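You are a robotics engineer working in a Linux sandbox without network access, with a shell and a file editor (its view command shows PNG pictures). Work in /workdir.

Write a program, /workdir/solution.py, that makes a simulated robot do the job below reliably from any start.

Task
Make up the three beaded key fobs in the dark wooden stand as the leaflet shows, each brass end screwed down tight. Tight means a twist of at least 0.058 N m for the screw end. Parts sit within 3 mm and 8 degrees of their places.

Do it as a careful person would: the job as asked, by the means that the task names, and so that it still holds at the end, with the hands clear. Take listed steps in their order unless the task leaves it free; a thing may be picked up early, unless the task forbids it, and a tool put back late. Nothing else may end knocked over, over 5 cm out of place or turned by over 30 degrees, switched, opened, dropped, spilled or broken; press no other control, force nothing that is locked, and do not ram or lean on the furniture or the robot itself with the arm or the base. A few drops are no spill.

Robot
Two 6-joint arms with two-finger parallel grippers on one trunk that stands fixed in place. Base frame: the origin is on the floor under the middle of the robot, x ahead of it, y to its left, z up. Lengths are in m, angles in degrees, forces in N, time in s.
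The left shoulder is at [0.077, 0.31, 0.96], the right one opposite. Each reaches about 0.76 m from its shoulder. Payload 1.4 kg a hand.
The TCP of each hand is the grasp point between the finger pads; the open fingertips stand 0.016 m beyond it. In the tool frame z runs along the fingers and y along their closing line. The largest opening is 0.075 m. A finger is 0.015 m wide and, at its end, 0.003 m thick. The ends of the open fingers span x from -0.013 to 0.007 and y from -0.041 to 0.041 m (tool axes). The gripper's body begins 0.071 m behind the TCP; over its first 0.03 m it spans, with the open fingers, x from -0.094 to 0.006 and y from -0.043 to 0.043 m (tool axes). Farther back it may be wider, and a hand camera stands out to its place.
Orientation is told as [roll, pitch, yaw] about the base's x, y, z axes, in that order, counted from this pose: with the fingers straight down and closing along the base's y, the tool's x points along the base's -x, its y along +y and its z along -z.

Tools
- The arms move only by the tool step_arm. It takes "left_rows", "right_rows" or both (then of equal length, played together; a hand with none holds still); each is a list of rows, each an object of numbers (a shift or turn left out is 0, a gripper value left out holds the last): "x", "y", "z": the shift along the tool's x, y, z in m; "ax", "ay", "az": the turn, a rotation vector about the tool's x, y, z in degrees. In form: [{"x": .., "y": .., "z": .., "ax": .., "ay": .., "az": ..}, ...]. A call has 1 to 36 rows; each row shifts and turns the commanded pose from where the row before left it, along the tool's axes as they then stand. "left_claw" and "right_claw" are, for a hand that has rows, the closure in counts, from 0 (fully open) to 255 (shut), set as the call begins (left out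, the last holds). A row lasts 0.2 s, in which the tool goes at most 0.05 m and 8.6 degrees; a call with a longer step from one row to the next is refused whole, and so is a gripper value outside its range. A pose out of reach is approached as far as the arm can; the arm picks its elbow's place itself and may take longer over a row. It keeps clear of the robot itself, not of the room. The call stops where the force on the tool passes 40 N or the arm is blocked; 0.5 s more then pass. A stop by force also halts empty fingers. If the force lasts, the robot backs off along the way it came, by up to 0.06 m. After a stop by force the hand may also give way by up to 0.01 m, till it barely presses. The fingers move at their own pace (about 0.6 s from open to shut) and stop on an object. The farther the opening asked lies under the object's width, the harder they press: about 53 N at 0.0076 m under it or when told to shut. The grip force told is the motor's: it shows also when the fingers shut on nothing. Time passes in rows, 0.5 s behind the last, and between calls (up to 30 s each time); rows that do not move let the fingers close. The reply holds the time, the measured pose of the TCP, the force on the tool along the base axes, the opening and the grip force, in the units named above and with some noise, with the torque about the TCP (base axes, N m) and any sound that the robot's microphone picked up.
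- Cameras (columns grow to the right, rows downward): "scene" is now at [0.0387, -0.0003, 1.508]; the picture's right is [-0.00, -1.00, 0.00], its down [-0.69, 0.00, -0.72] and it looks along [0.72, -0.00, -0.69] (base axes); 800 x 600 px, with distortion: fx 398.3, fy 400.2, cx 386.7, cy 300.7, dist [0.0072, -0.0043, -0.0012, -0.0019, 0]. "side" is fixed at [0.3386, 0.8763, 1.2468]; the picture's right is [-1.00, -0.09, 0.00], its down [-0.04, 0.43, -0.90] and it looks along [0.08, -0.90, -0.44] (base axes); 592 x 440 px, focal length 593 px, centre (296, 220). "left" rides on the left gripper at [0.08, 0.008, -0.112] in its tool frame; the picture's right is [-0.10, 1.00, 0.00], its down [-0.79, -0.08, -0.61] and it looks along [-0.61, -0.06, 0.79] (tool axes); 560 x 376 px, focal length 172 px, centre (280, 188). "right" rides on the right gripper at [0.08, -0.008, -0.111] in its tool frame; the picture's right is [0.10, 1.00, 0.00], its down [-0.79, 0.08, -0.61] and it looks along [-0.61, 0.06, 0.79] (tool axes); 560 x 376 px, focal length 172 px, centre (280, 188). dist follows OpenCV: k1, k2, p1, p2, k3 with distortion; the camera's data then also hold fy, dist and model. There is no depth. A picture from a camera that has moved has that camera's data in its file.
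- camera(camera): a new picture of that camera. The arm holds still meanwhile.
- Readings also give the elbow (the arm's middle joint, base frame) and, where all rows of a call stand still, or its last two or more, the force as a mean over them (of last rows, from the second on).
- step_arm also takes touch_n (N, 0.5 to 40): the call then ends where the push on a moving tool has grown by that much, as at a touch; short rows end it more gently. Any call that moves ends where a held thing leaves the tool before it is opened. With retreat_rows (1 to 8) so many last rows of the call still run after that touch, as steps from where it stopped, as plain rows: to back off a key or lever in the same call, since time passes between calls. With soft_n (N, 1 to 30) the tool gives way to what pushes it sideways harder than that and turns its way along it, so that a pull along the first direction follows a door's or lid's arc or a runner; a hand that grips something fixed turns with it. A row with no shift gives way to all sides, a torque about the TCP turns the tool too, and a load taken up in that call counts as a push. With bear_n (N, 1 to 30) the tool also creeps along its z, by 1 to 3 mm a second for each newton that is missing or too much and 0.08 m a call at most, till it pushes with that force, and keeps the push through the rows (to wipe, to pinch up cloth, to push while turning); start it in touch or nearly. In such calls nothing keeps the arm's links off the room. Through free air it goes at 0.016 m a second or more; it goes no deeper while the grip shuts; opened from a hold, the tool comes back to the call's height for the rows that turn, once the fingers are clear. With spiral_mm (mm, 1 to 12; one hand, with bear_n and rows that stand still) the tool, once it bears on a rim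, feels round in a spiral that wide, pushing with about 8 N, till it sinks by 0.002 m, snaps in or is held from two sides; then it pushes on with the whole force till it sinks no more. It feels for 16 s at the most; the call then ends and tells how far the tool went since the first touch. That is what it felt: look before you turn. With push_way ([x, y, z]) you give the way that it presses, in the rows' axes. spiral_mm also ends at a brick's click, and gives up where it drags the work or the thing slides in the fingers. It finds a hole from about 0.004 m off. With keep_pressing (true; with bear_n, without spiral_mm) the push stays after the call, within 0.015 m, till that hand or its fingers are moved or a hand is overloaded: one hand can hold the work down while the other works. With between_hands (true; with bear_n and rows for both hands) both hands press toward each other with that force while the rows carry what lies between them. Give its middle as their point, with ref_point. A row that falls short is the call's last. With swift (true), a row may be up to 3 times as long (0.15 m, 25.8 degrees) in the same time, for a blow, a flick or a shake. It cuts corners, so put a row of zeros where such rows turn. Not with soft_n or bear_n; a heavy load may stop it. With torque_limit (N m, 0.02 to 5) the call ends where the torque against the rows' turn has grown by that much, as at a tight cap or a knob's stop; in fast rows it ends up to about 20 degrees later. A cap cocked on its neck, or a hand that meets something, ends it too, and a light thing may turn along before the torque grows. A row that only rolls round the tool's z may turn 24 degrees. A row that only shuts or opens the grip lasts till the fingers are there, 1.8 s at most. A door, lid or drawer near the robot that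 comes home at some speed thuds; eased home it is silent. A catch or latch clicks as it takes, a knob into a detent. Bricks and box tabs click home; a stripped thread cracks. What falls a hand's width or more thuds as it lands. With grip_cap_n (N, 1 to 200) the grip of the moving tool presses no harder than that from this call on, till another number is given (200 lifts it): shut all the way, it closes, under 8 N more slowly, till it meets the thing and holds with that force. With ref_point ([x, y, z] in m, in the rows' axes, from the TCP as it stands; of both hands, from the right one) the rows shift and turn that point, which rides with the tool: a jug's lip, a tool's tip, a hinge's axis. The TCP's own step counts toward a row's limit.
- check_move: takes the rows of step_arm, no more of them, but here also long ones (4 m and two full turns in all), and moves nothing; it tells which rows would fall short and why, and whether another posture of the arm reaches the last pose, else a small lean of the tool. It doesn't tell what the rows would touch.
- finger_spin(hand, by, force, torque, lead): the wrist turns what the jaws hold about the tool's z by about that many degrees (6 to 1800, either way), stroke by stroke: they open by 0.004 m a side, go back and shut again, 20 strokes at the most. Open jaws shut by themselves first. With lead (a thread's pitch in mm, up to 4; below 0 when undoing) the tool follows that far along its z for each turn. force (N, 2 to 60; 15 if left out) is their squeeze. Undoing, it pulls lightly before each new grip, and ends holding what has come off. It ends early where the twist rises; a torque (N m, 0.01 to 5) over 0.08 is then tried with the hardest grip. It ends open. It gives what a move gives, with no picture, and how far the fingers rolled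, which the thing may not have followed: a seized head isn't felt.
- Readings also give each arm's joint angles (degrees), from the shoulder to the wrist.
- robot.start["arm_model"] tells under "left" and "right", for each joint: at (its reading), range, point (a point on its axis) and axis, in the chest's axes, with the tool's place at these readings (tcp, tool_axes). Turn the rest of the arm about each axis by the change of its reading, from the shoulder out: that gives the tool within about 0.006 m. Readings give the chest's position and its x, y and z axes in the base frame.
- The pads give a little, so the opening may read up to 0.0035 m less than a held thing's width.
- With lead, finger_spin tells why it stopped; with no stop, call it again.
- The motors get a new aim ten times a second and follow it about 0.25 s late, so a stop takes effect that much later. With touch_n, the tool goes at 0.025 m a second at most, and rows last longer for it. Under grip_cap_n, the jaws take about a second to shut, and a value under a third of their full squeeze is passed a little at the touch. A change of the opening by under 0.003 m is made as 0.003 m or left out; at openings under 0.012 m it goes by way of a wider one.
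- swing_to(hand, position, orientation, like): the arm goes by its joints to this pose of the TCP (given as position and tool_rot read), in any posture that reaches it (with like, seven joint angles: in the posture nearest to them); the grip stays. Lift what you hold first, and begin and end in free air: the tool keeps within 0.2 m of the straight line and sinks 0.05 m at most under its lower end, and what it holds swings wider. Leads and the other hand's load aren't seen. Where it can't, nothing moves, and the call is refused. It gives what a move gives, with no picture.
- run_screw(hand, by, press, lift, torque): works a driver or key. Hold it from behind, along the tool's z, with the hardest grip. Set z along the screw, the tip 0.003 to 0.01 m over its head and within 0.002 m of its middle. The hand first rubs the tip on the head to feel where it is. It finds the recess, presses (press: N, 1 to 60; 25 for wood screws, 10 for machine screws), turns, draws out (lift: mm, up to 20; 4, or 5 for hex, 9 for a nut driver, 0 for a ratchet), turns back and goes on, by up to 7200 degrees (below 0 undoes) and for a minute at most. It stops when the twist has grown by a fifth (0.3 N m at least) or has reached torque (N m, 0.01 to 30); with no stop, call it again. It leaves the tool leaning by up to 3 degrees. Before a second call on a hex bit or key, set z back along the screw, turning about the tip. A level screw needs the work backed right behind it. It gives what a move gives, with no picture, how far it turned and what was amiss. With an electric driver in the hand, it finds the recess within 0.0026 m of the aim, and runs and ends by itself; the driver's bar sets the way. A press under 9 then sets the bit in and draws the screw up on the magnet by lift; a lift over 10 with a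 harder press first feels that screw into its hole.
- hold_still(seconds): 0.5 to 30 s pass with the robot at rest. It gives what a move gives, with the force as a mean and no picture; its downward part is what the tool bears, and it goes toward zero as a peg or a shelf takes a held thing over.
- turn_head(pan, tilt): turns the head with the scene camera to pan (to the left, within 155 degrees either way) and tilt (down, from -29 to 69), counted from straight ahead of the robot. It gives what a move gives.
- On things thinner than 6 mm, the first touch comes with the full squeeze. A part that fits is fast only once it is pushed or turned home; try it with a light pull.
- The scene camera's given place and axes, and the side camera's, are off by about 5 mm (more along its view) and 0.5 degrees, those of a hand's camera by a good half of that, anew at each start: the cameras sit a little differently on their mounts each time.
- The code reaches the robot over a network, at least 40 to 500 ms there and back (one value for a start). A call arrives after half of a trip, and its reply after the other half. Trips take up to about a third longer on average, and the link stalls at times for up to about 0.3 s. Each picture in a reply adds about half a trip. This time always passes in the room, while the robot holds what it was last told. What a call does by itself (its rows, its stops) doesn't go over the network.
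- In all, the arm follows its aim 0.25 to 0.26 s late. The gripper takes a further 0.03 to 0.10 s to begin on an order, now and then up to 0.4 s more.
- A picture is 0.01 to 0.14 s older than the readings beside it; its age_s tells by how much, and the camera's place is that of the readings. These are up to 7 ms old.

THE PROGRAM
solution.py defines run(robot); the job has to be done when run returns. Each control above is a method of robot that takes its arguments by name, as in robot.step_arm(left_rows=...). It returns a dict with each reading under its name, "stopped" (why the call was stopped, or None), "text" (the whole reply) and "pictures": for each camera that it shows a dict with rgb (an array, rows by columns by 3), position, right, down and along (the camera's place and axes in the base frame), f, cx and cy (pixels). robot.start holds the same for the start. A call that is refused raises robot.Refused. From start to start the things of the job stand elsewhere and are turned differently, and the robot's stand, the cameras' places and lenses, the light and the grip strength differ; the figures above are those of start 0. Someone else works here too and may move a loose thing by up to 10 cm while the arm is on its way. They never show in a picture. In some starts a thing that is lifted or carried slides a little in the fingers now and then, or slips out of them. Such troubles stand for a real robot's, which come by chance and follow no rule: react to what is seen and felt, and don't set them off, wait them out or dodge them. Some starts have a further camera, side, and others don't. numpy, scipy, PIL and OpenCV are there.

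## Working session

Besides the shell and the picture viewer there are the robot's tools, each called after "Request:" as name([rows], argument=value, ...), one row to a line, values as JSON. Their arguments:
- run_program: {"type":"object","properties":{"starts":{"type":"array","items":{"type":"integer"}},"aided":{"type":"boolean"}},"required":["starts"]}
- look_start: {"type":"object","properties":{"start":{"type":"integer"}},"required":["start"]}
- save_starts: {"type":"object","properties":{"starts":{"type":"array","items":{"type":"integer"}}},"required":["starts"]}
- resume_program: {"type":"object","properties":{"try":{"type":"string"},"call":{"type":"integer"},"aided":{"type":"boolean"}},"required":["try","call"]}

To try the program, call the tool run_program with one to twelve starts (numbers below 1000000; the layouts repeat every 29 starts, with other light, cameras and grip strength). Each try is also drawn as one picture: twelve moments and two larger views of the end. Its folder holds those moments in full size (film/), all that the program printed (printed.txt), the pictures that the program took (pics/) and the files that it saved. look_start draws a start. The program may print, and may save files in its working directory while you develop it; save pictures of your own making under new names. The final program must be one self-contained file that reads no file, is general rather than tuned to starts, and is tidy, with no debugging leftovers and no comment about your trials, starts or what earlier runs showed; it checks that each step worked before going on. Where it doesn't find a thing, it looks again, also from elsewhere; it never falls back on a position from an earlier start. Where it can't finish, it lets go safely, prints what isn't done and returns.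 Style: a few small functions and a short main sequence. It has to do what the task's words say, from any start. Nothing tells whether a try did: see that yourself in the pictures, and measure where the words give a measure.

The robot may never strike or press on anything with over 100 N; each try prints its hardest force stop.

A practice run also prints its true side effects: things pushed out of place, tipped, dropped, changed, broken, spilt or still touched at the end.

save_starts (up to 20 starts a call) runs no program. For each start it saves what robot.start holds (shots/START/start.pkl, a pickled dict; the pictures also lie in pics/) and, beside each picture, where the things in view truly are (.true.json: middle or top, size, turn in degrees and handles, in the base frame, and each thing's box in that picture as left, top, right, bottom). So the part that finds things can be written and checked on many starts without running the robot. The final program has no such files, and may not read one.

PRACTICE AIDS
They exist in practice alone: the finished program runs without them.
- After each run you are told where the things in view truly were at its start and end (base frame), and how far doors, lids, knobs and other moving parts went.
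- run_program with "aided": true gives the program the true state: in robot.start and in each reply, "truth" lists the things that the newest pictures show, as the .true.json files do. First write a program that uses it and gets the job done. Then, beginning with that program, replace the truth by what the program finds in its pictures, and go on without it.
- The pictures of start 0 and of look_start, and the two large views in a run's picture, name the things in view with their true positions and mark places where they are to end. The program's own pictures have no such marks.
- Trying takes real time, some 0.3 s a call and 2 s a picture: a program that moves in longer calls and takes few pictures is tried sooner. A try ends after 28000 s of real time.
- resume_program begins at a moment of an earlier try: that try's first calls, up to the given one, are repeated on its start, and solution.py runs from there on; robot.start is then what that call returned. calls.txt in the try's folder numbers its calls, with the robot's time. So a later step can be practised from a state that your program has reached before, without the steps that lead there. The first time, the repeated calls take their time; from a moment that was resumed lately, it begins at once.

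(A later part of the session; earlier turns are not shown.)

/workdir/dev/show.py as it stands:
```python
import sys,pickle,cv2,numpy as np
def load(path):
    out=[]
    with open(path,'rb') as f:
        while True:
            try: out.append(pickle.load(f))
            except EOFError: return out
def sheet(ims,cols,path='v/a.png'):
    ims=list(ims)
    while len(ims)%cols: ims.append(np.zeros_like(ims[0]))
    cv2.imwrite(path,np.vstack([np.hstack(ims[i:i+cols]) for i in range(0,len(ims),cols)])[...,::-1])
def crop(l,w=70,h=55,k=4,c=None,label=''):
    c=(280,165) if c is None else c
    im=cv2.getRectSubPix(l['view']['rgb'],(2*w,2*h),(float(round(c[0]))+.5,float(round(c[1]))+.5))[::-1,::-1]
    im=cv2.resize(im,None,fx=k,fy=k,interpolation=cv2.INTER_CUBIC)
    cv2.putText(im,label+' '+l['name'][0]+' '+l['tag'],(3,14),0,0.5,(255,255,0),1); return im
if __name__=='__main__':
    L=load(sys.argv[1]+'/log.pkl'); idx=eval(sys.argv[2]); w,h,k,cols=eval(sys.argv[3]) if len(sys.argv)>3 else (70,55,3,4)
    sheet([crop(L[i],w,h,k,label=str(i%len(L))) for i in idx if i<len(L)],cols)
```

View /workdir/v/b.png

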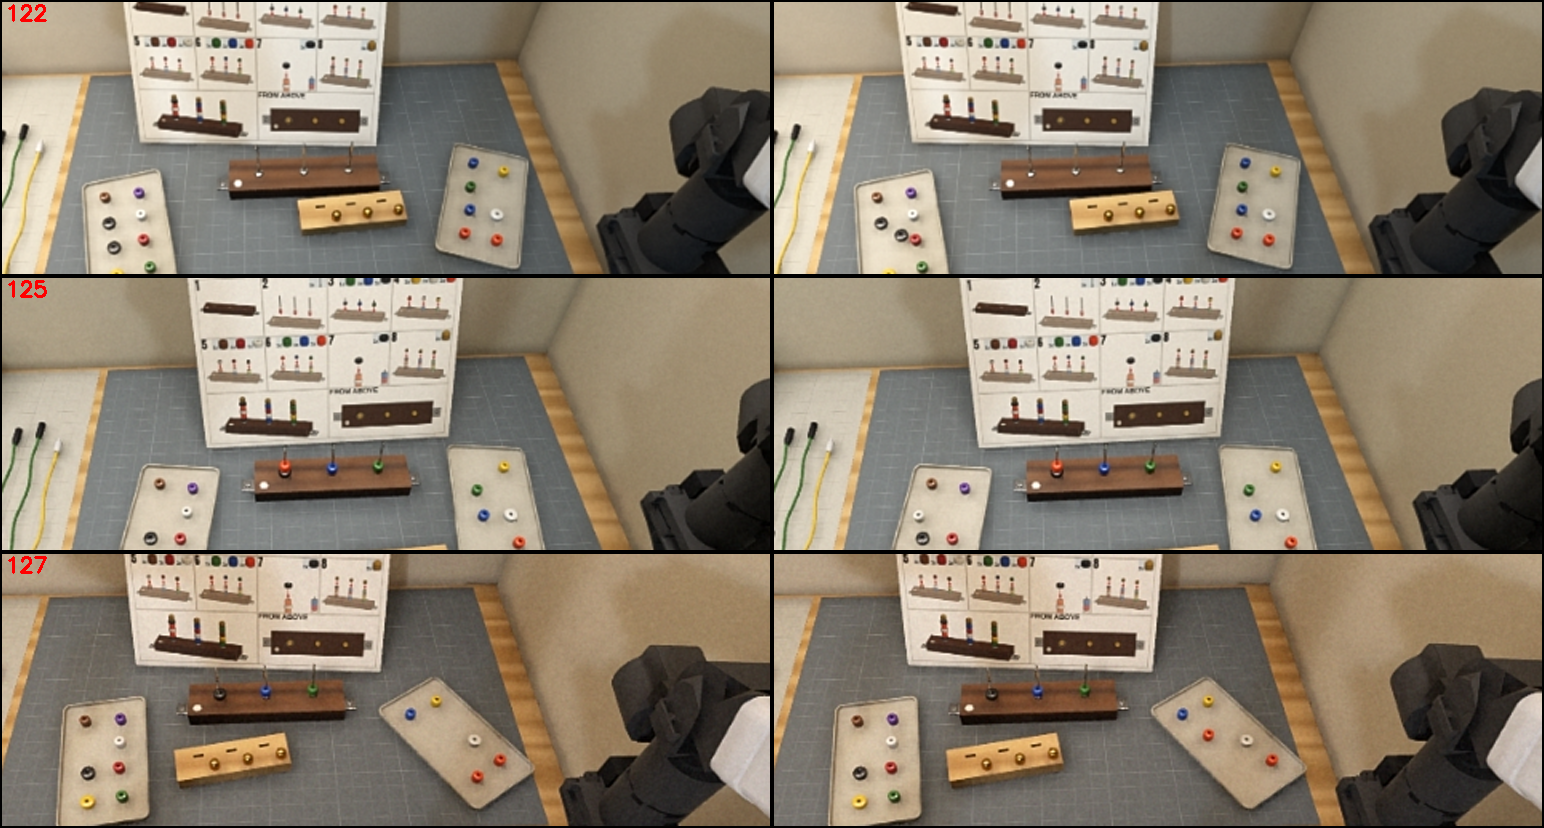

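Request:
run_program(starts=[128,129,130,131,132,133,134,135,136,137,138,139], aided=false)

```text
start 128: the program ran to its end; ended at 1948 s after 1169 calls; force stops 0; side effects: none; picture: runs/040_start128/film.png
truly, at the start (base frame, m): bead bar middle [0.404, -0.122, 0.789], turned -115.0 degrees; bead bar middle [0.382, -0.167, 0.789], turned -115.0 degrees; bead bar middle [0.361, -0.212, 0.789], turned -115.0 degrees; black disc bead middle [0.42, 0.232, 0.749], turned 111.0 degrees; orange barrel bead middle [0.352, -0.337, 0.751], turned 82.0 degrees; white disc bead middle [0.398, -0.389, 0.749], turned 82.0 degrees; orange barrel bead middle [0.347, -0.387, 0.751], turned 82.0 degrees; black disc bead middle [0.377, 0.211, 0.749], turned 111.0 degrees; blue barrel bead middle [0.399, -0.346, 0.751], turned 82.0 degrees; white barrel bead middle [0.439, 0.184, 0.751], turned 111.0 degrees; red barrel bead middle [0.394, 0.168, 0.751], turned 111.0 degrees; blue barrel bead middle [0.5, -0.354, 0.751], turned 82.0 degrees; green barrel bead middle [0.348, 0.146, 0.751], turned 111.0 degrees; yellow barrel bead middle [0.488, -0.405, 0.751], turned 82.0 degrees; brown barrel bead middle [0.467, 0.253, 0.751], turned 111.0 degrees; green barrel bead middle [0.447, -0.348, 0.751], turned 82.0 degrees
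truly, at the end (base frame, m): bead bar middle [0.5, -0.165, 0.793], turned -94.0 degrees; bead bar middle [0.5, -0.015, 0.793], turned -94.0 degrees; bead bar middle [0.5, -0.09, 0.793], turned -94.0 degrees; black disc bead middle [0.5, -0.015, 0.776], turned 83.0 degrees; orange barrel bead middle [0.5, -0.016, 0.788], turned 120.0 degrees; white disc bead middle [0.5, -0.015, 0.801], turned 145.0 degrees; orange barrel bead middle [0.5, -0.015, 0.813], turned 134.0 degrees; black disc bead middle [0.5, -0.015, 0.826], turned 88.0 degrees; blue barrel bead middle [0.499, -0.09, 0.823], turned 106.0 degrees; white barrel bead middle [0.5, -0.09, 0.793], turned 83.0 degrees; red barrel bead middle [0.499, -0.09, 0.808], turned 101.0 degrees; blue barrel bead middle [0.499, -0.091, 0.778], turned 108.0 degrees; green barrel bead middle [0.5, -0.165, 0.823], turned 56.0 degrees; yellow barrel bead middle [0.499, -0.165, 0.793], turned 106.0 degrees; brown barrel bead middle [0.499, -0.165, 0.808], turned 63.0 degrees; green barrel bead middle [0.5, -0.165, 0.778], turned 99.0 degrees

start 129: the program ran to its end; ended at 2048 s after 1348 calls; force stops 0; side effects: none; picture: runs/040_start129/film.png
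truly, at the start (base frame, m): bead bar middle [0.451, 0.128, 0.789], turned -61.0 degrees; bead bar middle [0.475, 0.085, 0.789], turned -61.0 degrees; bead bar middle [0.499, 0.041, 0.789], turned -61.0 degrees; black disc bead middle [0.535, 0.3, 0.749], turned 90.0 degrees; orange barrel bead middle [0.556, -0.249, 0.751], turned 82.0 degrees; white disc bead middle [0.601, -0.301, 0.749], turned 82.0 degrees; orange barrel bead middle [0.551, -0.299, 0.751], turned 82.0 degrees; black disc bead middle [0.488, 0.297, 0.749], turned 90.0 degrees; blue barrel bead middle [0.603, -0.258, 0.751], turned 82.0 degrees; white barrel bead middle [0.535, 0.249, 0.751], turned 90.0 degrees; red barrel bead middle [0.488, 0.25, 0.751], turned 90.0 degrees; blue barrel bead middle [0.703, -0.266, 0.751], turned 82.0 degrees; green barrel bead middle [0.436, 0.247, 0.751], turned 90.0 degrees; yellow barrel bead middle [0.692, -0.317, 0.751], turned 82.0 degrees; brown barrel bead middle [0.586, 0.302, 0.751], turned 90.0 degrees; green barrel bead middle [0.65, -0.26, 0.751], turned 82.0 degrees
truly, at the end (base frame, m): bead bar middle [0.6, 0.086, 0.793], turned -94.0 degrees; bead bar middle [0.6, -0.065, 0.793], turned -94.0 degrees; bead bar middle [0.6, 0.011, 0.793], turned -94.0 degrees; black disc bead middle [0.6, 0.085, 0.776], turned 59.0 degrees; orange barrel bead middle [0.6, 0.085, 0.813], turned 90.0 degrees; white disc bead middle [0.6, 0.085, 0.801], turned 100.0 degrees; orange barrel bead middle [0.6, 0.085, 0.788], turned 134.0 degrees; black disc bead middle [0.6, 0.085, 0.826], turned -49.0 degrees; blue barrel bead middle [0.6, 0.011, 0.778], turned 101.0 degrees; white barrel bead middle [0.599, 0.011, 0.793], turned 34.0 degrees; red barrel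 bead middle [0.6, 0.011, 0.808], turned -7.0 degrees; blue barrel bead middle [0.599, 0.01, 0.823], turned 176.0 degrees; green barrel bead middle [0.6, -0.065, 0.823], turned -117.0 degrees; yellow barrel bead middle [0.6, -0.065, 0.793], turned 64.0 degrees; brown barrel bead middle [0.6, -0.065, 0.808], turned 15.0 degrees; green barrel bead middle [0.6, -0.065, 0.778], turned 70.0 degrees

start 130: the program ran to its end; ended at 2772 s after 1407 calls; force stops 0; side effects: none; picture: runs/040_start130/film.png
truly, at the start (base frame, m): bead bar middle [0.486, 0.004, 0.789], turned -90.0 degrees; bead bar middle [0.486, -0.046, 0.789], turned -90.0 degrees; bead bar middle [0.486, -0.096, 0.789], turned -90.0 degrees; black disc bead middle [0.636, 0.29, 0.749], turned 83.0 degrees; orange barrel bead middle [0.47, -0.214, 0.751], turned 69.0 degrees; white disc bead middle [0.503, -0.275, 0.749], turned 69.0 degrees; orange barrel bead middle [0.454, -0.262, 0.751], turned 69.0 degrees; black disc bead middle [0.589, 0.292, 0.749], turned 83.0 degrees; blue barrel bead middle [0.514, -0.233, 0.751], turned 69.0 degrees; white barrel bead middle [0.63, 0.239, 0.751], turned 83.0 degrees; red barrel bead middle [0.583, 0.246, 0.751], turned 83.0 degrees; blue barrel bead middle [0.61, -0.264, 0.751], turned 69.0 degrees; green barrel bead middle [0.531, 0.248, 0.751], turned 83.0 degrees; yellow barrel bead middle [0.588, -0.311, 0.751], turned 69.0 degrees; brown barrel bead middle [0.687, 0.286, 0.751], turned 83.0 degrees; green barrel bead middle [0.56, -0.246, 0.751], turned 69.0 degrees
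truly, at the end (base frame, m): bead bar middle [0.6, 0.086, 0.793], turned -94.0 degrees; bead bar middle [0.6, 0.011, 0.793], turned -94.0 degrees; bead bar middle [0.6, -0.064, 0.793], turned -93.0 degrees; black disc bead middle [0.6, 0.085, 0.776], turned 47.0 degrees; orange barrel bead middle [0.6, 0.086, 0.813], turned 104.0 degrees; white disc bead middle [0.6, 0.086, 0.801], turned 107.0 degrees; orange barrel bead middle [0.6, 0.086, 0.788], turned 109.0 degrees; black disc bead middle [0.6, 0.086, 0.826], turned 59.0 degrees; blue barrel bead middle [0.6, 0.011, 0.823], turned -3.0 degrees; white barrel bead middle [0.6, 0.011, 0.793], turned 37.0 degrees; red barrel bead middle [0.6, 0.011, 0.808], turned 18.0 degrees; blue barrel bead middle [0.599, 0.011, 0.778], turned 71.0 degrees; green barrel bead middle [0.601, -0.065, 0.823], turned 29.0 degrees; yellow barrel bead middle [0.601, -0.064, 0.793], turned 90.0 degrees; brown barrel bead middle [0.601, -0.064, 0.808], turned 15.0 degrees; green barrel bead middle [0.601, -0.065, 0.778], turned 81.0 degrees

start 131: the program ran to its end; ended at 2036 s after 1201 calls; force stops 0; side effects: none; picture: runs/040_start131/film.png
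truly, at the start (base frame, m): bead bar middle [0.416, -0.016, 0.789], turned -125.0 degrees; bead bar middle [0.387, -0.057, 0.789], turned -125.0 degrees; bead bar middle [0.358, -0.097, 0.789], turned -125.0 degrees; black disc bead middle [0.461, 0.273, 0.749], turned 111.0 degrees; orange barrel bead middle [0.341, -0.316, 0.751], turned 99.0 degrees; white disc bead middle [0.399, -0.354, 0.749], turned 99.0 degrees; orange barrel bead middle [0.35, -0.366, 0.751], turned 99.0 degrees; black disc bead middle [0.417, 0.253, 0.749], turned 111.0 degrees; blue barrel bead middle [0.388, -0.312, 0.751], turned 99.0 degrees; white barrel bead middle [0.479, 0.225, 0.751], turned 111.0 degrees; red barrel bead middle [0.434, 0.21, 0.751], turned 111.0 degrees; blue barrel bead middle [0.487, -0.291, 0.751], turned 99.0 degrees; green barrel bead middle [0.387, 0.187, 0.751], turned 111.0 degrees; yellow barrel bead middle [0.49, -0.342, 0.751], turned 99.0 degrees; brown barrel bead middle [0.507, 0.294, 0.751], turned 111.0 degrees; green barrel bead middle [0.434, -0.3, 0.751], turned 99.0 degrees
truly, at the end (base frame, m): bead bar middle [0.5, -0.115, 0.793], turned -94.0 degrees; bead bar middle [0.5, -0.04, 0.793], turned -94.0 degrees; bead bar middle [0.5, 0.035, 0.793], turned -94.0 degrees; black disc bead middle [0.5, 0.036, 0.826], turned 79.0 degrees; orange barrel bead middle [0.5, 0.036, 0.813], turned 134.0 degrees; white disc bead middle [0.5, 0.035, 0.801], turned 158.0 degrees; orange barrel bead middle [0.5, 0.035, 0.788], turned 140.0 degrees; black disc bead middle [0.5, 0.035, 0.776], turned 81.0 degrees; blue barrel bead middle [0.501, -0.04, 0.823], turned 129.0 degrees; white barrel bead middle [0.501, -0.04, 0.793], turned 85.0 degrees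; red barrel bead middle [0.501, -0.04, 0.808], turned 85.0 degrees; blue barrel bead middle [0.501, -0.041, 0.778], turned 130.0 degrees; green barrel bead middle [0.5, -0.115, 0.823], turned 76.0 degrees; yellow barrel bead middle [0.5, -0.115, 0.793], turned 123.0 degrees; brown barrel bead middle [0.5, -0.115, 0.808], turned 63.0 degrees; green barrel bead middle [0.5, -0.115, 0.778], turned 118.0 degrees

start 132: the program ran to its end; ended at 1927 s after 1216 calls; force stops 0; side effects: none; picture: runs/040_start132/film.png
truly, at the start (base frame, m): bead bar middle [0.46, -0.103, 0.789], turned -111.0 degrees; bead bar middle [0.442, -0.149, 0.789], turned -111.0 degrees; bead bar middle [0.424, -0.196, 0.789], turned -111.0 degrees; black disc bead middle [0.498, 0.215, 0.749], turned 74.0 degrees; orange barrel bead middle [0.421, -0.319, 0.751], turned 94.0 degrees; white disc bead middle [0.476, -0.361, 0.749], turned 94.0 degrees; orange barrel bead middle [0.426, -0.369, 0.751], turned 94.0 degrees; black disc bead middle [0.451, 0.225, 0.749], turned 74.0 degrees; blue barrel bead middle [0.468, -0.318, 0.751], turned 94.0 degrees; white barrel bead middle [0.484, 0.166, 0.751], turned 74.0 degrees; red barrel bead middle [0.439, 0.18, 0.751], turned 74.0 degrees; blue barrel bead middle [0.569, -0.305, 0.751], turned 94.0 degrees; green barrel bead middle [0.388, 0.19, 0.751], turned 74.0 degrees; yellow barrel bead middle [0.568, -0.357, 0.751], turned 94.0 degrees; brown barrel bead middle [0.548, 0.204, 0.751], turned 74.0 degrees; green barrel bead middle [0.516, -0.31, 0.751], turned 94.0 degrees
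truly, at the end (base frame, m): bead bar middle [0.55, -0.165, 0.793], turned -94.0 degrees; bead bar middle [0.55, -0.09, 0.793], turned -93.0 degrees; bead bar middle [0.55, -0.015, 0.793], turned -94.0 degrees; black disc bead middle [0.551, -0.015, 0.776], turned 52.0 degrees; orange barrel bead middle [0.55, -0.015, 0.788], turned 121.0 degrees; white disc bead middle [0.55, -0.015, 0.801], turned 144.0 degrees; orange barrel bead middle [0.55, -0.015, 0.813], turned 133.0 degrees; black disc bead middle [0.55, -0.015, 0.826], turned 56.0 degrees; blue barrel bead middle [0.55, -0.091, 0.823], turned 116.0 degrees; white barrel bead middle [0.55, -0.091, 0.793], turned 54.0 degrees; red barrel bead middle [0.55, -0.091, 0.808], turned 48.0 degrees; blue barrel bead middle [0.551, -0.09, 0.778], turned 115.0 degrees; green barrel bead middle [0.55, -0.165, 0.823], turned 36.0 degrees; yellow barrel bead middle [0.55, -0.165, 0.793], turned 115.0 degrees; brown barrel bead middle [0.55, -0.165, 0.808], turned 16.0 degrees; green barrel bead middle [0.551, -0.165, 0.778], turned 117.0 degrees
bead 1 of fob 3: no barrel is where it was seen

start 133: the program ran to its end; ended at 2137 s after 1231 calls; force stops 0; side effects: none; picture: runs/040_start133/film.png
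truly, at the start (base frame, m): bead bar middle [0.44, -0.008, 0.789], turned -79.0 degrees; bead bar middle [0.45, -0.057, 0.789], turned -79.0 degrees; bead bar middle [0.459, -0.106, 0.789], turned -79.0 degrees; black disc bead middle [0.492, 0.304, 0.749], turned 112.0 degrees; orange barrel bead middle [0.429, -0.212, 0.751], turned 83.0 degrees; white disc bead middle [0.476, -0.264, 0.749], turned 83.0 degrees; orange barrel bead middle [0.425, -0.262, 0.751], turned 83.0 degrees; black disc bead middle [0.449, 0.283, 0.749], turned 112.0 degrees; blue barrel bead middle [0.476, -0.221, 0.751], turned 83.0 degrees; white barrel bead middle [0.511, 0.257, 0.751], turned 112.0 degrees; red barrel bead middle [0.467, 0.24, 0.751], turned 112.0 degrees; blue barrel bead middle [0.577, -0.227, 0.751], turned 83.0 degrees; green barrel bead middle [0.42, 0.217, 0.751], turned 112.0 degrees; yellow barrel bead middle [0.566, -0.278, 0.751], turned 83.0 degrees; brown barrel bead middle [0.539, 0.326, 0.751], turned 112.0 degrees; green barrel bead middle [0.524, -0.222, 0.751], turned 83.0 degrees
truly, at the end (base frame, m): bead bar middle [0.55, 0.085, 0.793], turned -94.0 degrees; bead bar middle [0.55, 0.01, 0.793], turned -94.0 degrees; bead bar middle [0.55, -0.065, 0.793], turned -94.0 degrees; black disc bead middle [0.551, 0.085, 0.776], turned 81.0 degrees; orange barrel bead middle [0.55, 0.085, 0.788], turned 104.0 degrees; white disc bead middle [0.55, 0.085, 0.801], turned 98.0 degrees; orange barrel bead middle [0.55, 0.085, 0.813], turned 104.0 degrees; black disc bead middle [0.551, 0.086, 0.826], turned 77.0 degrees; blue barrel bead middle [0.55, 0.01, 0.823], turned 103.0 degrees; white barrel bead middle [0.551, 0.01, 0.793], turned 83.0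 degrees; red barrel bead middle [0.55, 0.01, 0.808], turned 89.0 degrees; blue barrel bead middle [0.55, 0.01, 0.778], turned 103.0 degrees; green barrel bead middle [0.55, -0.065, 0.823], turned 38.0 degrees; yellow barrel bead middle [0.55, -0.065, 0.793], turned 95.0 degrees; brown barrel bead middle [0.551, -0.065, 0.808], turned 53.0 degrees; green barrel bead middle [0.55, -0.065, 0.778], turned 84.0 degrees

start 134: the program ran to its end; ended at 2320 s after 1188 calls; force stops 0; side effects: none; picture: runs/040_start134/film.png
truly, at the start (base frame, m): bead bar middle [0.466, -0.015, 0.789], turned -63.0 degrees; bead bar middle [0.489, -0.059, 0.789], turned -63.0 degrees; bead bar middle [0.512, -0.104, 0.789], turned -63.0 degrees; black disc bead middle [0.576, 0.209, 0.749], turned 82.0 degrees; orange barrel bead middle [0.463, -0.316, 0.751], turned 87.0 degrees; white disc bead middle [0.513, -0.365, 0.749], turned 87.0 degrees; orange barrel bead middle [0.462, -0.367, 0.751], turned 87.0 degrees; black disc bead middle [0.528, 0.213, 0.749], turned 82.0 degrees; blue barrel bead middle [0.51, -0.321, 0.751], turned 87.0 degrees; white barrel bead middle [0.568, 0.158, 0.751], turned 82.0 degrees; red barrel bead middle [0.522, 0.167, 0.751], turned 82.0 degrees; blue barrel bead middle [0.611, -0.32, 0.751], turned 87.0 degrees; green barrel bead middle [0.47, 0.17, 0.751], turned 82.0 degrees; yellow barrel bead middle [0.604, -0.371, 0.751], turned 87.0 degrees; brown barrel bead middle [0.627, 0.204, 0.751], turned 82.0 degrees; green barrel bead middle [0.558, -0.319, 0.751], turned 87.0 degrees
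truly, at the end (base frame, m): bead bar middle [0.6, -0.015, 0.793], turned -93.0 degrees; bead bar middle [0.6, -0.089, 0.793], turned -94.0 degrees; bead bar middle [0.6, -0.165, 0.793], turned -94.0 degrees; black disc bead middle [0.599, -0.014, 0.776], turned 63.0 degrees; orange barrel bead middle [0.599, -0.015, 0.788], turned 109.0 degrees; white disc bead middle [0.6, -0.014, 0.801], turned 101.0 degrees; orange barrel bead middle [0.6, -0.014, 0.813], turned 120.0 degrees; black disc bead middle [0.6, -0.014, 0.826], turned 62.0 degrees; blue barrel bead middle [0.6, -0.089, 0.823], turned 106.0 degrees; white barrel bead middle [0.6, -0.089, 0.793], turned 59.0 degrees; red barrel bead middle [0.6, -0.089, 0.808], turned 47.0 degrees; blue barrel bead middle [0.6, -0.089, 0.778], turned 96.0 degrees; green barrel bead middle [0.6, -0.165, 0.823], turned 42.0 degrees; yellow barrel bead middle [0.6, -0.165, 0.793], turned 103.0 degrees; brown barrel bead middle [0.6, -0.165, 0.808], turned 23.0 degrees; green barrel bead middle [0.601, -0.166, 0.778], turned 94.0 degrees

start 135: the program ran to its end; ended at 2365 s after 1237 calls; force stops 0; side effects: none; picture: runs/040_start135/film.png
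truly, at the start (base frame, m): bead bar middle [0.448, 0.075, 0.789], turned -86.0 degrees; bead bar middle [0.452, 0.025, 0.789], turned -86.0 degrees; bead bar middle [0.456, -0.024, 0.789], turned -86.0 degrees; black disc bead middle [0.586, 0.287, 0.749], turned 89.0 degrees; orange barrel bead middle [0.399, -0.275, 0.751], turned 86.0 degrees; white disc bead middle [0.448, -0.325, 0.749], turned 86.0 degrees; orange barrel bead middle [0.398, -0.326, 0.751], turned 86.0 degrees; black disc bead middle [0.539, 0.284, 0.749], turned 89.0 degrees; blue barrel bead middle [0.446, -0.281, 0.751], turned 86.0 degrees; white barrel bead middle [0.585, 0.236, 0.751], turned 89.0 degrees; red barrel bead middle [0.538, 0.238, 0.751], turned 89.0 degrees; blue barrel bead middle [0.547, -0.282, 0.751], turned 86.0 degrees; green barrel bead middle [0.486, 0.235, 0.751], turned 89.0 degrees; yellow barrel bead middle [0.539, -0.333, 0.751], turned 86.0 degrees; brown barrel bead middle [0.638, 0.289, 0.751], turned 89.0 degrees; green barrel bead middle [0.494, -0.28, 0.751], turned 86.0 degrees
truly, at the end (base frame, m): bead bar middle [0.55, 0.035, 0.793], turned -94.0 degrees; bead bar middle [0.55, -0.115, 0.793], turned -93.0 degrees; bead bar middle [0.55, -0.04, 0.793], turned -94.0 degrees; black disc bead middle [0.55, 0.035, 0.776], turned 52.0 degrees; orange barrel bead middle [0.55, 0.036, 0.813], turned 100.0 degrees; white disc bead middle [0.55, 0.036, 0.801], turned 103.0 degrees; orange barrel bead middle [0.55, 0.035, 0.788], turned 121.0 degrees; black disc bead middle [0.55, 0.035, 0.826], turned 47.0 degrees; blue barrel bead middle [0.551, -0.041, 0.823], turned 108.0 degrees; white barrel bead middle [0.55, -0.04, 0.793], turned 58.0 degrees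; red barrel bead middle [0.55, -0.041, 0.808], turned 51.0 degrees; blue barrel bead middle [0.551, -0.041, 0.778], turned 112.0 degrees; green barrel bead middle [0.55, -0.115, 0.823], turned 51.0 degrees; yellow barrel bead middle [0.55, -0.116, 0.793], turned 118.0 degrees; brown barrel bead middle [0.55, -0.115, 0.808], turned 59.0 degrees; green barrel bead middle [0.55, -0.116, 0.778], turned 101.0 degrees
brass end 3: the arm was stopped

start 136: the program ran to its end; ended at 111 s after 106 calls; force stops 0; side effects: none; picture: runs/040_start136/film.png
truly, at the start (base frame, m): bead bar middle [0.388, -0.003, 0.789], turned -104.0 degrees; bead bar middle [0.376, -0.051, 0.789], turned -104.0 degrees; bead bar middle [0.364, -0.1, 0.789], turned -104.0 degrees; black disc bead middle [0.504, 0.296, 0.749], turned 95.0 degrees; orange barrel bead middle [0.339, -0.208, 0.751], turned 75.0 degrees; white disc bead middle [0.378, -0.266, 0.749], turned 75.0 degrees; orange barrel bead middle [0.328, -0.257, 0.751], turned 75.0 degrees; black disc bead middle [0.457, 0.289, 0.749], turned 95.0 degrees; blue barrel bead middle [0.384, -0.223, 0.751], turned 75.0 degrees; white barrel bead middle [0.508, 0.245, 0.751], turned 95.0 degrees; red barrel bead middle [0.461, 0.243, 0.751], turned 95.0 degrees; blue barrel bead middle [0.483, -0.243, 0.751], turned 75.0 degrees; green barrel bead middle [0.41, 0.235, 0.751], turned 95.0 degrees; yellow barrel bead middle [0.466, -0.292, 0.751], turned 75.0 degrees; brown barrel bead middle [0.555, 0.303, 0.751], turned 95.0 degrees; green barrel bead middle [0.431, -0.231, 0.751], turned 75.0 degrees
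truly, at the end (base frame, m): bead bar middle [0.5, 0.084, 0.8], turned -91.0 degrees; bead bar middle [0.375, -0.051, 0.789], turned -103.0 degrees; bead bar middle [0.363, -0.1, 0.789], turned -103.0 degrees; black disc bead middle [0.504, 0.296, 0.749], turned 95.0 degrees; orange barrel bead middle [0.339, -0.208, 0.751], turned 75.0 degrees; white disc bead middle [0.378, -0.266, 0.749], turned 75.0 degrees; orange barrel bead middle [0.328, -0.257, 0.751], turned 75.0 degrees; black disc bead middle [0.457, 0.289, 0.749], turned 95.0 degrees; blue barrel bead middle [0.384, -0.223, 0.751], turned 75.0 degrees; white barrel bead middle [0.508, 0.245, 0.751], turned 95.0 degrees; red barrel bead middle [0.461, 0.243, 0.751], turned 95.0 degrees; blue barrel bead middle [0.483, -0.243, 0.751], turned 75.0 degrees; green barrel bead middle [0.41, 0.235, 0.751], turned 95.0 degrees; yellow barrel bead middle [0.466, -0.292, 0.751], turned 75.0 degrees; brown barrel bead middle [0.555, 0.303, 0.751], turned 95.0 degrees; green barrel bead middle [0.431, -0.231, 0.751], turned 75.0 degrees
Giving up, as bar 1 does not stand right in its slot. Not done: bar 1, bar 2, bar 3, bead 1 of fob 1, bead 1 of fob 2, bead 1 of fob 3, bead 2 of fob 1, bead 2 of fob 2, bead 2 of fob 3, bead 3 of fob 1, bead 3 of fob 2, bead 3 of fob 3, bead 4 of fob 1, bead 4 of fob 2, bead 4 of fob 3, bead 5 of fob 1, brass end 1, tightening brass end 1, brass end 2, tightening brass end 2, brass end 3, tightening brass end 3

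start 137: the program ran to its end; ended at 1906 s after 1212 calls; force stops 0; side effects: none; picture: runs/040_start137/film.png
truly, at the start (base frame, m): bead bar middle [0.404, 0.041, 0.789], turned -113.0 degrees; bead bar middle [0.384, -0.005, 0.789], turned -113.0 degrees; bead bar middle [0.364, -0.051, 0.789], turned -113.0 degrees; black disc bead middle [0.453, 0.254, 0.749], turned 94.0 degrees; orange barrel bead middle [0.358, -0.268, 0.751], turned 76.0 degrees; white disc bead middle [0.398, -0.325, 0.749], turned 76.0 degrees; orange barrel bead middle [0.348, -0.317, 0.751], turned 76.0 degrees; black disc bead middle [0.405, 0.248, 0.749], turned 94.0 degrees; blue barrel bead middle [0.404, -0.282, 0.751], turned 76.0 degrees; white barrel bead middle [0.456, 0.203, 0.751], turned 94.0 degrees; red barrel bead middle [0.409, 0.201, 0.751], turned 94.0 degrees; blue barrel bead middle [0.503, -0.3, 0.751], turned 76.0 degrees; green barrel bead middle [0.357, 0.194, 0.751], turned 94.0 degrees; yellow barrel bead middle [0.487, -0.349, 0.751], turned 76.0 degrees; brown barrel bead middle [0.504, 0.26, 0.751], turned 94.0 degrees; green barrel bead middle [0.451, -0.289, 0.751], turned 76.0 degrees
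truly, at the end (base frame, m): bead bar middle [0.5, -0.115, 0.793], turned -93.0 degrees; bead bar middle [0.5, -0.04, 0.793], turned -94.0 degrees; bead bar middle [0.5, 0.035, 0.793], turned -94.0 degrees; black disc bead middle [0.501, 0.035, 0.776], turned 63.0 degrees; orange barrel bead middle [0.5, 0.035, 0.813], turned 99.0 degrees; white disc bead middle [0.5, 0.035, 0.801], turned 99.0 degrees; orange barrel bead middle [0.501, 0.035, 0.788], turned 111.0 degrees; black disc bead middle [0.5, 0.035, 0.826], turned 71.0 degrees; blue barrel bead middle [0.501, -0.041, 0.823], turned 100.0 degrees; white barrel bead middle [0.5, -0.041, 0.793], turned 63.0 degrees; red barrel bead middle [0.501, -0.04, 0.808], turned 62.0 degrees; blue barrel bead middle [0.5, -0.041, 0.778], turned 104.0 degrees; green barrel bead middle [0.499, -0.115, 0.823], turned 53.0 degrees; yellow barrel bead middle [0.5, -0.115, 0.793], turned 102.0 degrees; brown barrel bead middle [0.5, -0.115, 0.808], turned 57.0 degrees; green barrel bead middle [0.501, -0.115, 0.778], turned 95.0 degrees

start 138: the program ran to its end; ended at 1857 s after 1189 calls; force stops 0; side effects: none; picture: runs/040_start138/film.png
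truly, at the start (base frame, m): bead bar middle [0.391, -0.017, 0.789], turned -81.0 degrees; bead bar middle [0.399, -0.066, 0.789], turned -81.0 degrees; bead bar middle [0.406, -0.116, 0.789], turned -81.0 degrees; black disc bead middle [0.504, 0.31, 0.749], turned 108.0 degrees; orange barrel bead middle [0.451, -0.226, 0.751], turned 84.0 degrees; white disc bead middle [0.498, -0.277, 0.749], turned 84.0 degrees; orange barrel bead middle [0.448, -0.276, 0.751], turned 84.0 degrees; black disc bead middle [0.459, 0.292, 0.749], turned 108.0 degrees; blue barrel bead middle [0.498, -0.233, 0.751], turned 84.0 degrees; white barrel bead middle [0.519, 0.261, 0.751], turned 108.0 degrees; red barrel bead middle [0.474, 0.248, 0.751], turned 108.0 degrees; blue barrel bead middle [0.599, -0.238, 0.751], turned 84.0 degrees; green barrel bead middle [0.426, 0.228, 0.751], turned 108.0 degrees; yellow barrel bead middle [0.589, -0.289, 0.751], turned 84.0 degrees; brown barrel bead middle [0.551, 0.328, 0.751], turned 108.0 degrees; green barrel bead middle [0.546, -0.234, 0.751], turned 84.0 degrees
truly, at the end (base frame, m): bead bar middle [0.55, 0.085, 0.793], turned -94.0 degrees; bead bar middle [0.55, 0.01, 0.793], turned -93.0 degrees; bead bar middle [0.55, -0.065, 0.793], turned -94.0 degrees; black disc bead middle [0.55, 0.085, 0.776], turned 77.0 degrees; orange barrel bead middle [0.55, 0.085, 0.813], turned 99.0 degrees; white disc bead middle [0.55, 0.085, 0.801], turned 86.0 degrees; orange barrel bead middle [0.551, 0.085, 0.788], turned 106.0 degrees; black disc bead middle [0.55, 0.085, 0.826], turned 80.0 degrees; blue barrel bead middle [0.551, 0.009, 0.823], turned 106.0 degrees; white barrel bead middle [0.55, 0.009, 0.793], turned 80.0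 degrees; red barrel bead middle [0.55, 0.01, 0.808], turned 92.0 degrees; blue barrel bead middle [0.55, 0.01, 0.778], turned 104.0 degrees; green barrel bead middle [0.551, -0.066, 0.823], turned 37.0 degrees; yellow barrel bead middle [0.55, -0.065, 0.793], turned 95.0 degrees; brown barrel bead middle [0.55, -0.066, 0.808], turned 57.0 degrees; green barrel bead middle [0.551, -0.066, 0.778], turned 89.0 degrees

start 139: the program ran to its end; ended at 2186 s after 1318 calls; force stops 0; side effects: none; picture: runs/040_start139/film.png
truly, at the start (base frame, m): bead bar middle [0.535, -0.062, 0.789], turned -95.0 degrees; bead bar middle [0.53, -0.111, 0.789], turned -95.0 degrees; bead bar middle [0.526, -0.161, 0.789], turned -95.0 degrees; black disc bead middle [0.566, 0.244, 0.749], turned 88.0 degrees; orange barrel bead middle [0.451, -0.318, 0.751], turned 106.0 degrees; white disc bead middle [0.514, -0.348, 0.749], turned 106.0 degrees; orange barrel bead middle [0.467, -0.366, 0.751], turned 106.0 degrees; black disc bead middle [0.518, 0.242, 0.749], turned 88.0 degrees; blue barrel bead middle [0.497, -0.307, 0.751], turned 106.0 degrees; white barrel bead middle [0.564, 0.193, 0.751], turned 88.0 degrees; red barrel bead middle [0.517, 0.196, 0.751], turned 88.0 degrees; blue barrel bead middle [0.592, -0.273, 0.751], turned 106.0 degrees; green barrel bead middle [0.465, 0.194, 0.751], turned 88.0 degrees; yellow barrel bead middle [0.603, -0.324, 0.751], turned 106.0 degrees; brown barrel bead middle [0.617, 0.245, 0.751], turned 88.0 degrees; green barrel bead middle [0.542, -0.29, 0.751], turned 106.0 degrees
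truly, at the end (base frame, m): bead bar middle [0.6, 0.035, 0.793], turned -94.0 degrees; bead bar middle [0.6, -0.115, 0.793], turned -92.0 degrees; bead bar middle [0.6, -0.039, 0.793], turned -93.0 degrees; black disc bead middle [0.6, 0.034, 0.776], turned 64.0 degrees; orange barrel bead middle [0.6, 0.035, 0.788], turned 136.0 degrees; white disc bead middle [0.6, 0.035, 0.801], turned 105.0 degrees; orange barrel bead middle [0.6, 0.035, 0.813], turned 142.0 degrees; black disc bead middle [0.601, 0.035, 0.826], turned 63.0 degrees; blue barrel bead middle [0.601, -0.04, 0.823], turned 121.0 degrees; white barrel bead middle [0.6, -0.04, 0.793], turned 65.0 degrees; red barrel bead middle [0.601, -0.04, 0.808], turned 50.0 degrees; blue barrel bead middle [0.601, -0.039, 0.778], turned 126.0 degrees; green barrel bead middle [0.599, -0.115, 0.823], turned -78.0 degrees; yellow barrel bead middle [0.6, -0.115, 0.793], turned 99.0 degrees; brown barrel bead middle [0.6, -0.115, 0.808], turned -8.0 degrees; green barrel bead middle [0.6, -0.115, 0.778], turned 101.0 degrees
```

```bash
cd /workdir && cat runs/040_start136/calls.txt | tail -60 && ls runs/040_start136/pics | tail -40; cat dev/build.py; ls src; wc -l src/*
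```

```text
47 60.4 s step_arm
48 61.2 s step_arm
49 61.3 s camera
50 61.4 s camera
51 63.2 s step_arm
52 63.3 s camera
53 63.4 s camera
54 65.4 s step_arm
55 66.2 s step_arm
56 67.0 s step_arm
57 67.8 s step_arm
58 68.6 s step_arm
59 69.5 s step_arm
60 71.5 s step_arm
61 71.5 s camera
62 71.7 s camera
63 73.5 s step_arm
64 73.5 s camera
65 73.7 s camera
66 76.3 s step_arm
67 77.9 s step_arm
68 80.1 s step_arm
69 80.2 s camera
70 81.3 s step_arm
71 81.4 s camera
72 81.6 s camera
73 81.7 s camera
74 82.7 s step_arm
75 83.5 s step_arm
76 84.3 s step_arm
77 85.1 s step_arm
78 85.9 s step_arm
79 86.7 s step_arm
80 87.5 s step_arm
81 88.5 s step_arm
82 89.3 s step_arm
83 90.1 s step_arm
84 90.9 s step_arm
85 91.7 s step_arm
86 92.5 s step_arm
87 93.4 s step_arm
88 94.2 s step_arm
89 95.6 s step_arm
90 96.8 s step_arm
91 96.9 s camera
92 97.0 s camera
93 98.4 s step_arm
94 98.5 s camera
95 99.8 s step_arm
96 101.2 s step_arm
97 101.3 s camera
98 101.4 s camera
99 101.5 s camera
100 103.8 s step_arm
101 103.9 s camera
102 104.0 s camera
103 104.2 s camera
104 105.7 s step_arm
105 106.9 s step_arm
106 110.5 s step_arm
060_left.json
060_left.png
062_left.json
062_left.png
063_left.json
063_left.png
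073_left.json
073_left.png
074_left.json
074_left.png
076_left.json
076_left.png
077_left.json
077_left.png
082_left.json
082_left.png
084_left.json
084_left.png
085_left.json
085_left.png
086_left.json
086_left.png
107_left.json
107_left.png
108_left.json
108_left.png
110_left.json
110_left.png
114_left.json
114_left.png
115_left.json
115_left.png
116_left.json
116_left.png
118_left.json
118_left.png
119_left.json
119_left.png
120_left.json
120_left.png
import sys,glob,re
src=''.join(open(f).read().rstrip('\n')+'\n\n\n' for f in sorted(glob.glob('/workdir/src/*.py'))).rstrip('\n')+'\n'
if 'final' in sys.argv: src=''.join(l for l in src.splitlines(True) if '# DEBUG' not in l)
else: src+=open('/workdir/dev/debug.py').read()+''.join(open(f).read() for f in sys.argv[1:])
open('/workdir/solution.py','w').write(src); compile(src,'solution.py','exec'); print(len(src.splitlines()),'lines')
a_geometry.py
b_pictures.py
c_parts.py
d_arm.py
e_bench.py
f_steps.py
z_main.py
  115 src/a_geometry.py
  146 src/b_pictures.py
  173 src/c_parts.py
  258 src/d_arm.py
  186 src/e_bench.py
  382 src/f_steps.py
   58 src/z_main.py
 1318 total
```

```bash
cd /workdir && cat dev/debug.py; cat dev/x_bars2.py; cat dev/replay.py | head -80
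```

```text
import pickle
np.set_printoptions(precision=2, suppress=True, linewidth=220)
MOVED = []
CALLS, OFFS, OFFSET = [0], [], np.zeros(3)
def note(*a):
    a = [round(x, 4) if isinstance(x, float) else x for x in a]
    with open('notes.txt', 'a') as f:
        if TRACE: print('   trace', *TRACE, file=f); TRACE.clear()
        print(*a, file=f)
TRACE = []
def trace(arm, point, goal):
    p = arm.place_of(point)
    if goal is not None: TRACE.goal = goal
    TRACE.append('(%.1f %.1f %.1f|%.0f %.0f %.0f)' % (*((p - TRACE.goal) * 1000), *arm.strain * 1000))
class Trace(list): goal = 0
TRACE = Trace()
def dump(d):
    with open('log.pkl', 'ab') as f: pickle.dump(d, f)
def slim(view): return {k: v for k, v in view.__dict__.items() if k not in ('rgb', 'image')}
def record(arm, view, reply):
    view.truth, view.call = reply.get('truth'), CALLS[0]
    if arm in arm.bench.anchored and len(OFFS) < 40 and arm.gap > 0.03:
        for t in view.truth or []:
            g = np.r_[t['centre'][:2], TRAY_Z]; u = view.pixel(g)
            if t['name'].split()[0] not in ('bead', 'white') and t['foot_top_z'][0] < 0.746 and t['foot_top_z'][0] > 0.743 and np.linalg.norm(g - view.at) < 0.27 and 30 < u[0] < 530 and 20 < u[1] < 150:
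                f, q = locate([view], (DISC if 'disc' in t['name'] else BARREL).pieces, g, 0.016)
                if q > 0.65: OFFS.append(f - g); OFFSET[:] = np.median(OFFS, 0)
    dump(dict(kind='look', name=arm.name, view=slim(view), q=arm.q, gap=arm.gap, held=arm.held, call=CALLS[0], fit=getattr(arm, 'last_fit', None), moved=list(MOVED))); MOVED.clear()
    f = getattr(arm, 'last_fit', (0, 0, 0))
    if not f[3]: note('  NOFIT #%d' % CALLS[0], arm.name, 'share %.2f odds %.0f' % f[:2], f[2])
def record_scene(bench):
    dump(dict(kind='scene', view=slim(bench.scene), call=CALLS[0], stand=bench.stand, truth=LAST[0].get('truth')))
    note('survey #%d' % CALLS[0], 'holder', bench.holder and (bench.holder[0] * 1000, round(bench.holder[1], 1)), ' '.join(colour_name(b.colour) for b in bench.beads))
def report(what, arm, view, shape, foot, score, extra):
    T = [t for t in view.truth or [] if (shape.name == 'bar') == (t['name'] == 'bead bar')]; s = ''
    if T and shape.name != 'end':
        t = min(T, key=lambda t: np.linalg.norm(np.r_[t['centre'][:2], t['foot_top_z'][0]] - foot))
        s = 'truth %s %s tilt %s' % (t['name'].split()[0], ((foot - OFFSET - np.r_[t['centre'][:2], t['foot_top_z'][0] + 0.0004]) * 1000).round(1), t['tilt'])
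    dump(dict(kind='report', what=what, shape=shape.name, foot=foot, score=score, extra=extra, call=view.call))
    note(' ', what, '#%d' % view.call, shape.name, 'score %.2f' % score, (extra * 1000).round(1), s)
def show(plan, spot=None):
    note('plan', plan.arm.name, 'cost %.1f' % plan.cost, plan.source * 1000, 'headings %.0f %.0f tilt %.0f' % (heading_of(plan.first), heading_of(plan.second), tilt_of(plan.first)), 'hold', plan.hold, '' if spot is None else ('via', spot * 1000))
def store(bench, what):
    keep = lambda o, drop: {k: v for k, v in o.__dict__.items() if k not in drop}
    dump(dict(kind='store', what=what, call=CALLS[0], offset=OFFSET.copy(), stacks=[[x.name for x in st] for st in bench.stacks], bench=keep(bench, ('robot', 'arms', 'scene', 'beads', 'stacks', 'anchored', 'tried')), arms=[keep(a, ('robot', 'bench', 'reply', 'errand')) for a in bench.arms]))
    note('call', CALLS[0], 'offset', OFFSET * 1000, len(OFFS))
LAST = [None]
class Counted:
    def __init__(self, robot): self._robot = robot; self.start = robot.start; self.Refused = robot.Refused
    def __getattr__(self, name):
        def call(**k):
            CALLS[0] += 1; LAST[0] = getattr(self._robot, name)(**k)
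            for line in LAST[0]['text'].splitlines():
                if any(w in line.lower() for w in ('sound', 'heard', 'crack', 'thud', 'click')): note('SOUND', CALLS[0], line[:150])
            return LAST[0]
        return call
_run = run
def run(robot):
    try: _run(Counted(robot))
    except Exception:
        import traceback; note(traceback.format_exc()); print('CRASH', traceback.format_exc()[-200:])
_print = print

def push_into_slot(arm, slot, rot):
    goal = slot - (TAB - 0.002) * EZ
    arm.lower(arm.held, goal - 0.0006 * EX, rot, run_up=TAB + 0.006, step=0.002, push=0.007)
    for _ in range(4):
        depth = slot[2] - arm.place_of(arm.held)[2]
        note('depth', depth * 1000)
        check_held(arm)
        if depth > 0.009:
            return True
        way, reach, sway = (EX, 0.005, SWAY[0]) if depth < 0.0025 else (EY, 0.004, 6)
        if not drag(arm, slot, way, reach * np.array([0.7, -0.7, 1, -1]), sway):
            return False
        arm.strain[2] = max(arm.strain[2], -0.003)
        arm.creep(arm.held, goal, aim(heading_of(arm.rot), tilt_of(rot)), step=0.002, push=0.008)
    return False
SWAY = [6]
def bar_truth(view, foot):
    t = min((t for t in view.truth if t['name'] == 'bead bar'), key=lambda t: np.linalg.norm(np.array(t['centre'])[:2] - foot[:2]))
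    return [v for k, v in t.items() if 'turn' in k or 'yaw' in k][0] + 90, t['tilt']
_plan_any = plan_any
PLANS = []
def plan_any(*a, **k):
    PLANS.append(_plan_any(*a, **k)); return PLANS[-1]
def _run(robot):
    bench = Bench(robot); rng = np.random.default_rng(1)
    attempt(bench, 'finding the stand', Bench.settle_in)
    for fob in (0, 2):
        attempt(bench, f'bar {fob + 1}', set_bar, fob)
        plan = PLANS[-1]._replace(first=PLANS[-1].second); arm = plan.arm; slot = bench.slots[fob]
        for n in range(6):
            grasp(plan, BAR, slot - TAB * EZ); arm.move(arm.p + 0.036 * EZ, step=0.008)
            e, dx = (6, -6, 0)[n % 3], (np.array([0.002, 0.001, 0]), np.array([-0.001, -0.0015, 0]))[n % 2]
            rot = turn(EZ * np.radians(e)) @ plan.second; c0 = CALLS[0]; log = []
            for k in range(4):
                v = come_over(arm, slot, rot if k < 2 else plan.second)[-1]; log.append(bar_truth(v, slot))
                ok = push_into_slot(arm, slot + dx * (k < 2), rot if k < 2 else plan.second)
                if ok: break
            log.append(bar_truth(arm.look(), slot))
            note('RESULT', arm.name, 'e', e, 'dx', dx, ok, 'calls', CALLS[0] - c0, log)
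            if not ok: return
            arm.ease(); arm.let_go(); arm.move(arm.p + 0.015 * EZ, claw=OPEN); arm.look()
        arm.park()
import sys,pickle,time; sys.path.insert(0,'dev')
from show import load, sheet
for f in ('a_geometry','b_pictures','c_arm'): exec(open(f'src/{f}.py').read())
np.set_printoptions(precision=4, suppress=True, linewidth=200)
def record(*a): pass
class Fake:
    def __init__(s,i): s.start=pickle.load(open(f'shots/{i}/start.pkl','rb'))
    def camera(s,camera): return {'pictures':{camera:s.next}}
class B:
    def anchor(self, fit):
        seen = find_stand(fit, self.stand, (0.05, 0.05)) if fit.share > 0.6 else None
        if seen is None: return False
        shift = self.stand - seen
        if any(arm.sights for arm in self.arms): shift = np.round(shift / MAT_PITCH) * MAT_PITCH
        else: self.origin = self.origin + shift
        fit.at = fit.at + np.r_[shift, 0]
        return True
if __name__=='__main__':
  out={}
  for s in (2,3,4,5,6,7,8,9,10,12):
    b=B(); b.robot=Fake(s); b.origin=np.zeros(2); r=pickle.load(open(f'runs/017_start{s}/scene.pkl','rb')); sc=View(r['pictures']['scene'])
    b.stand=find_stand(sc,(0.58,-0.05),(0.15,0.2)); b.arms=[Arm(b,'left'),Arm(b,'right')]; L=load(f'runs/017_start{s}/log.pkl'); vs=[]
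    for a in b.arms[::-1]:
        line=''; views=[]
        for l in L:
            if l['name']!=a.name: continue
            b.robot.next=l['raw']; n=len(a.sights); a.last_fit=(0,0,0); v=a.look(); v.tag=l['tag']; v.name=a.name; v.gap=l['gap']; views.append(v)
            line+=' %s%.2f/%d'%('' if len(a.sights)>n else '*',a.last_fit[0],a.last_fit[1])
            if len(views)==8: m=a.measure_fingers(views)
        print(s,a.name[0],(m*1000).round(1),line); vs+=views
    for v in vs+[sc]: del v.image
    out[s]=dict(stand=b.stand,scene=sc.__dict__,truth=r['truth'],views=[v.__dict__ for v in vs])
  pickle.dump(out,open('v/data.pkl','wb'))
```

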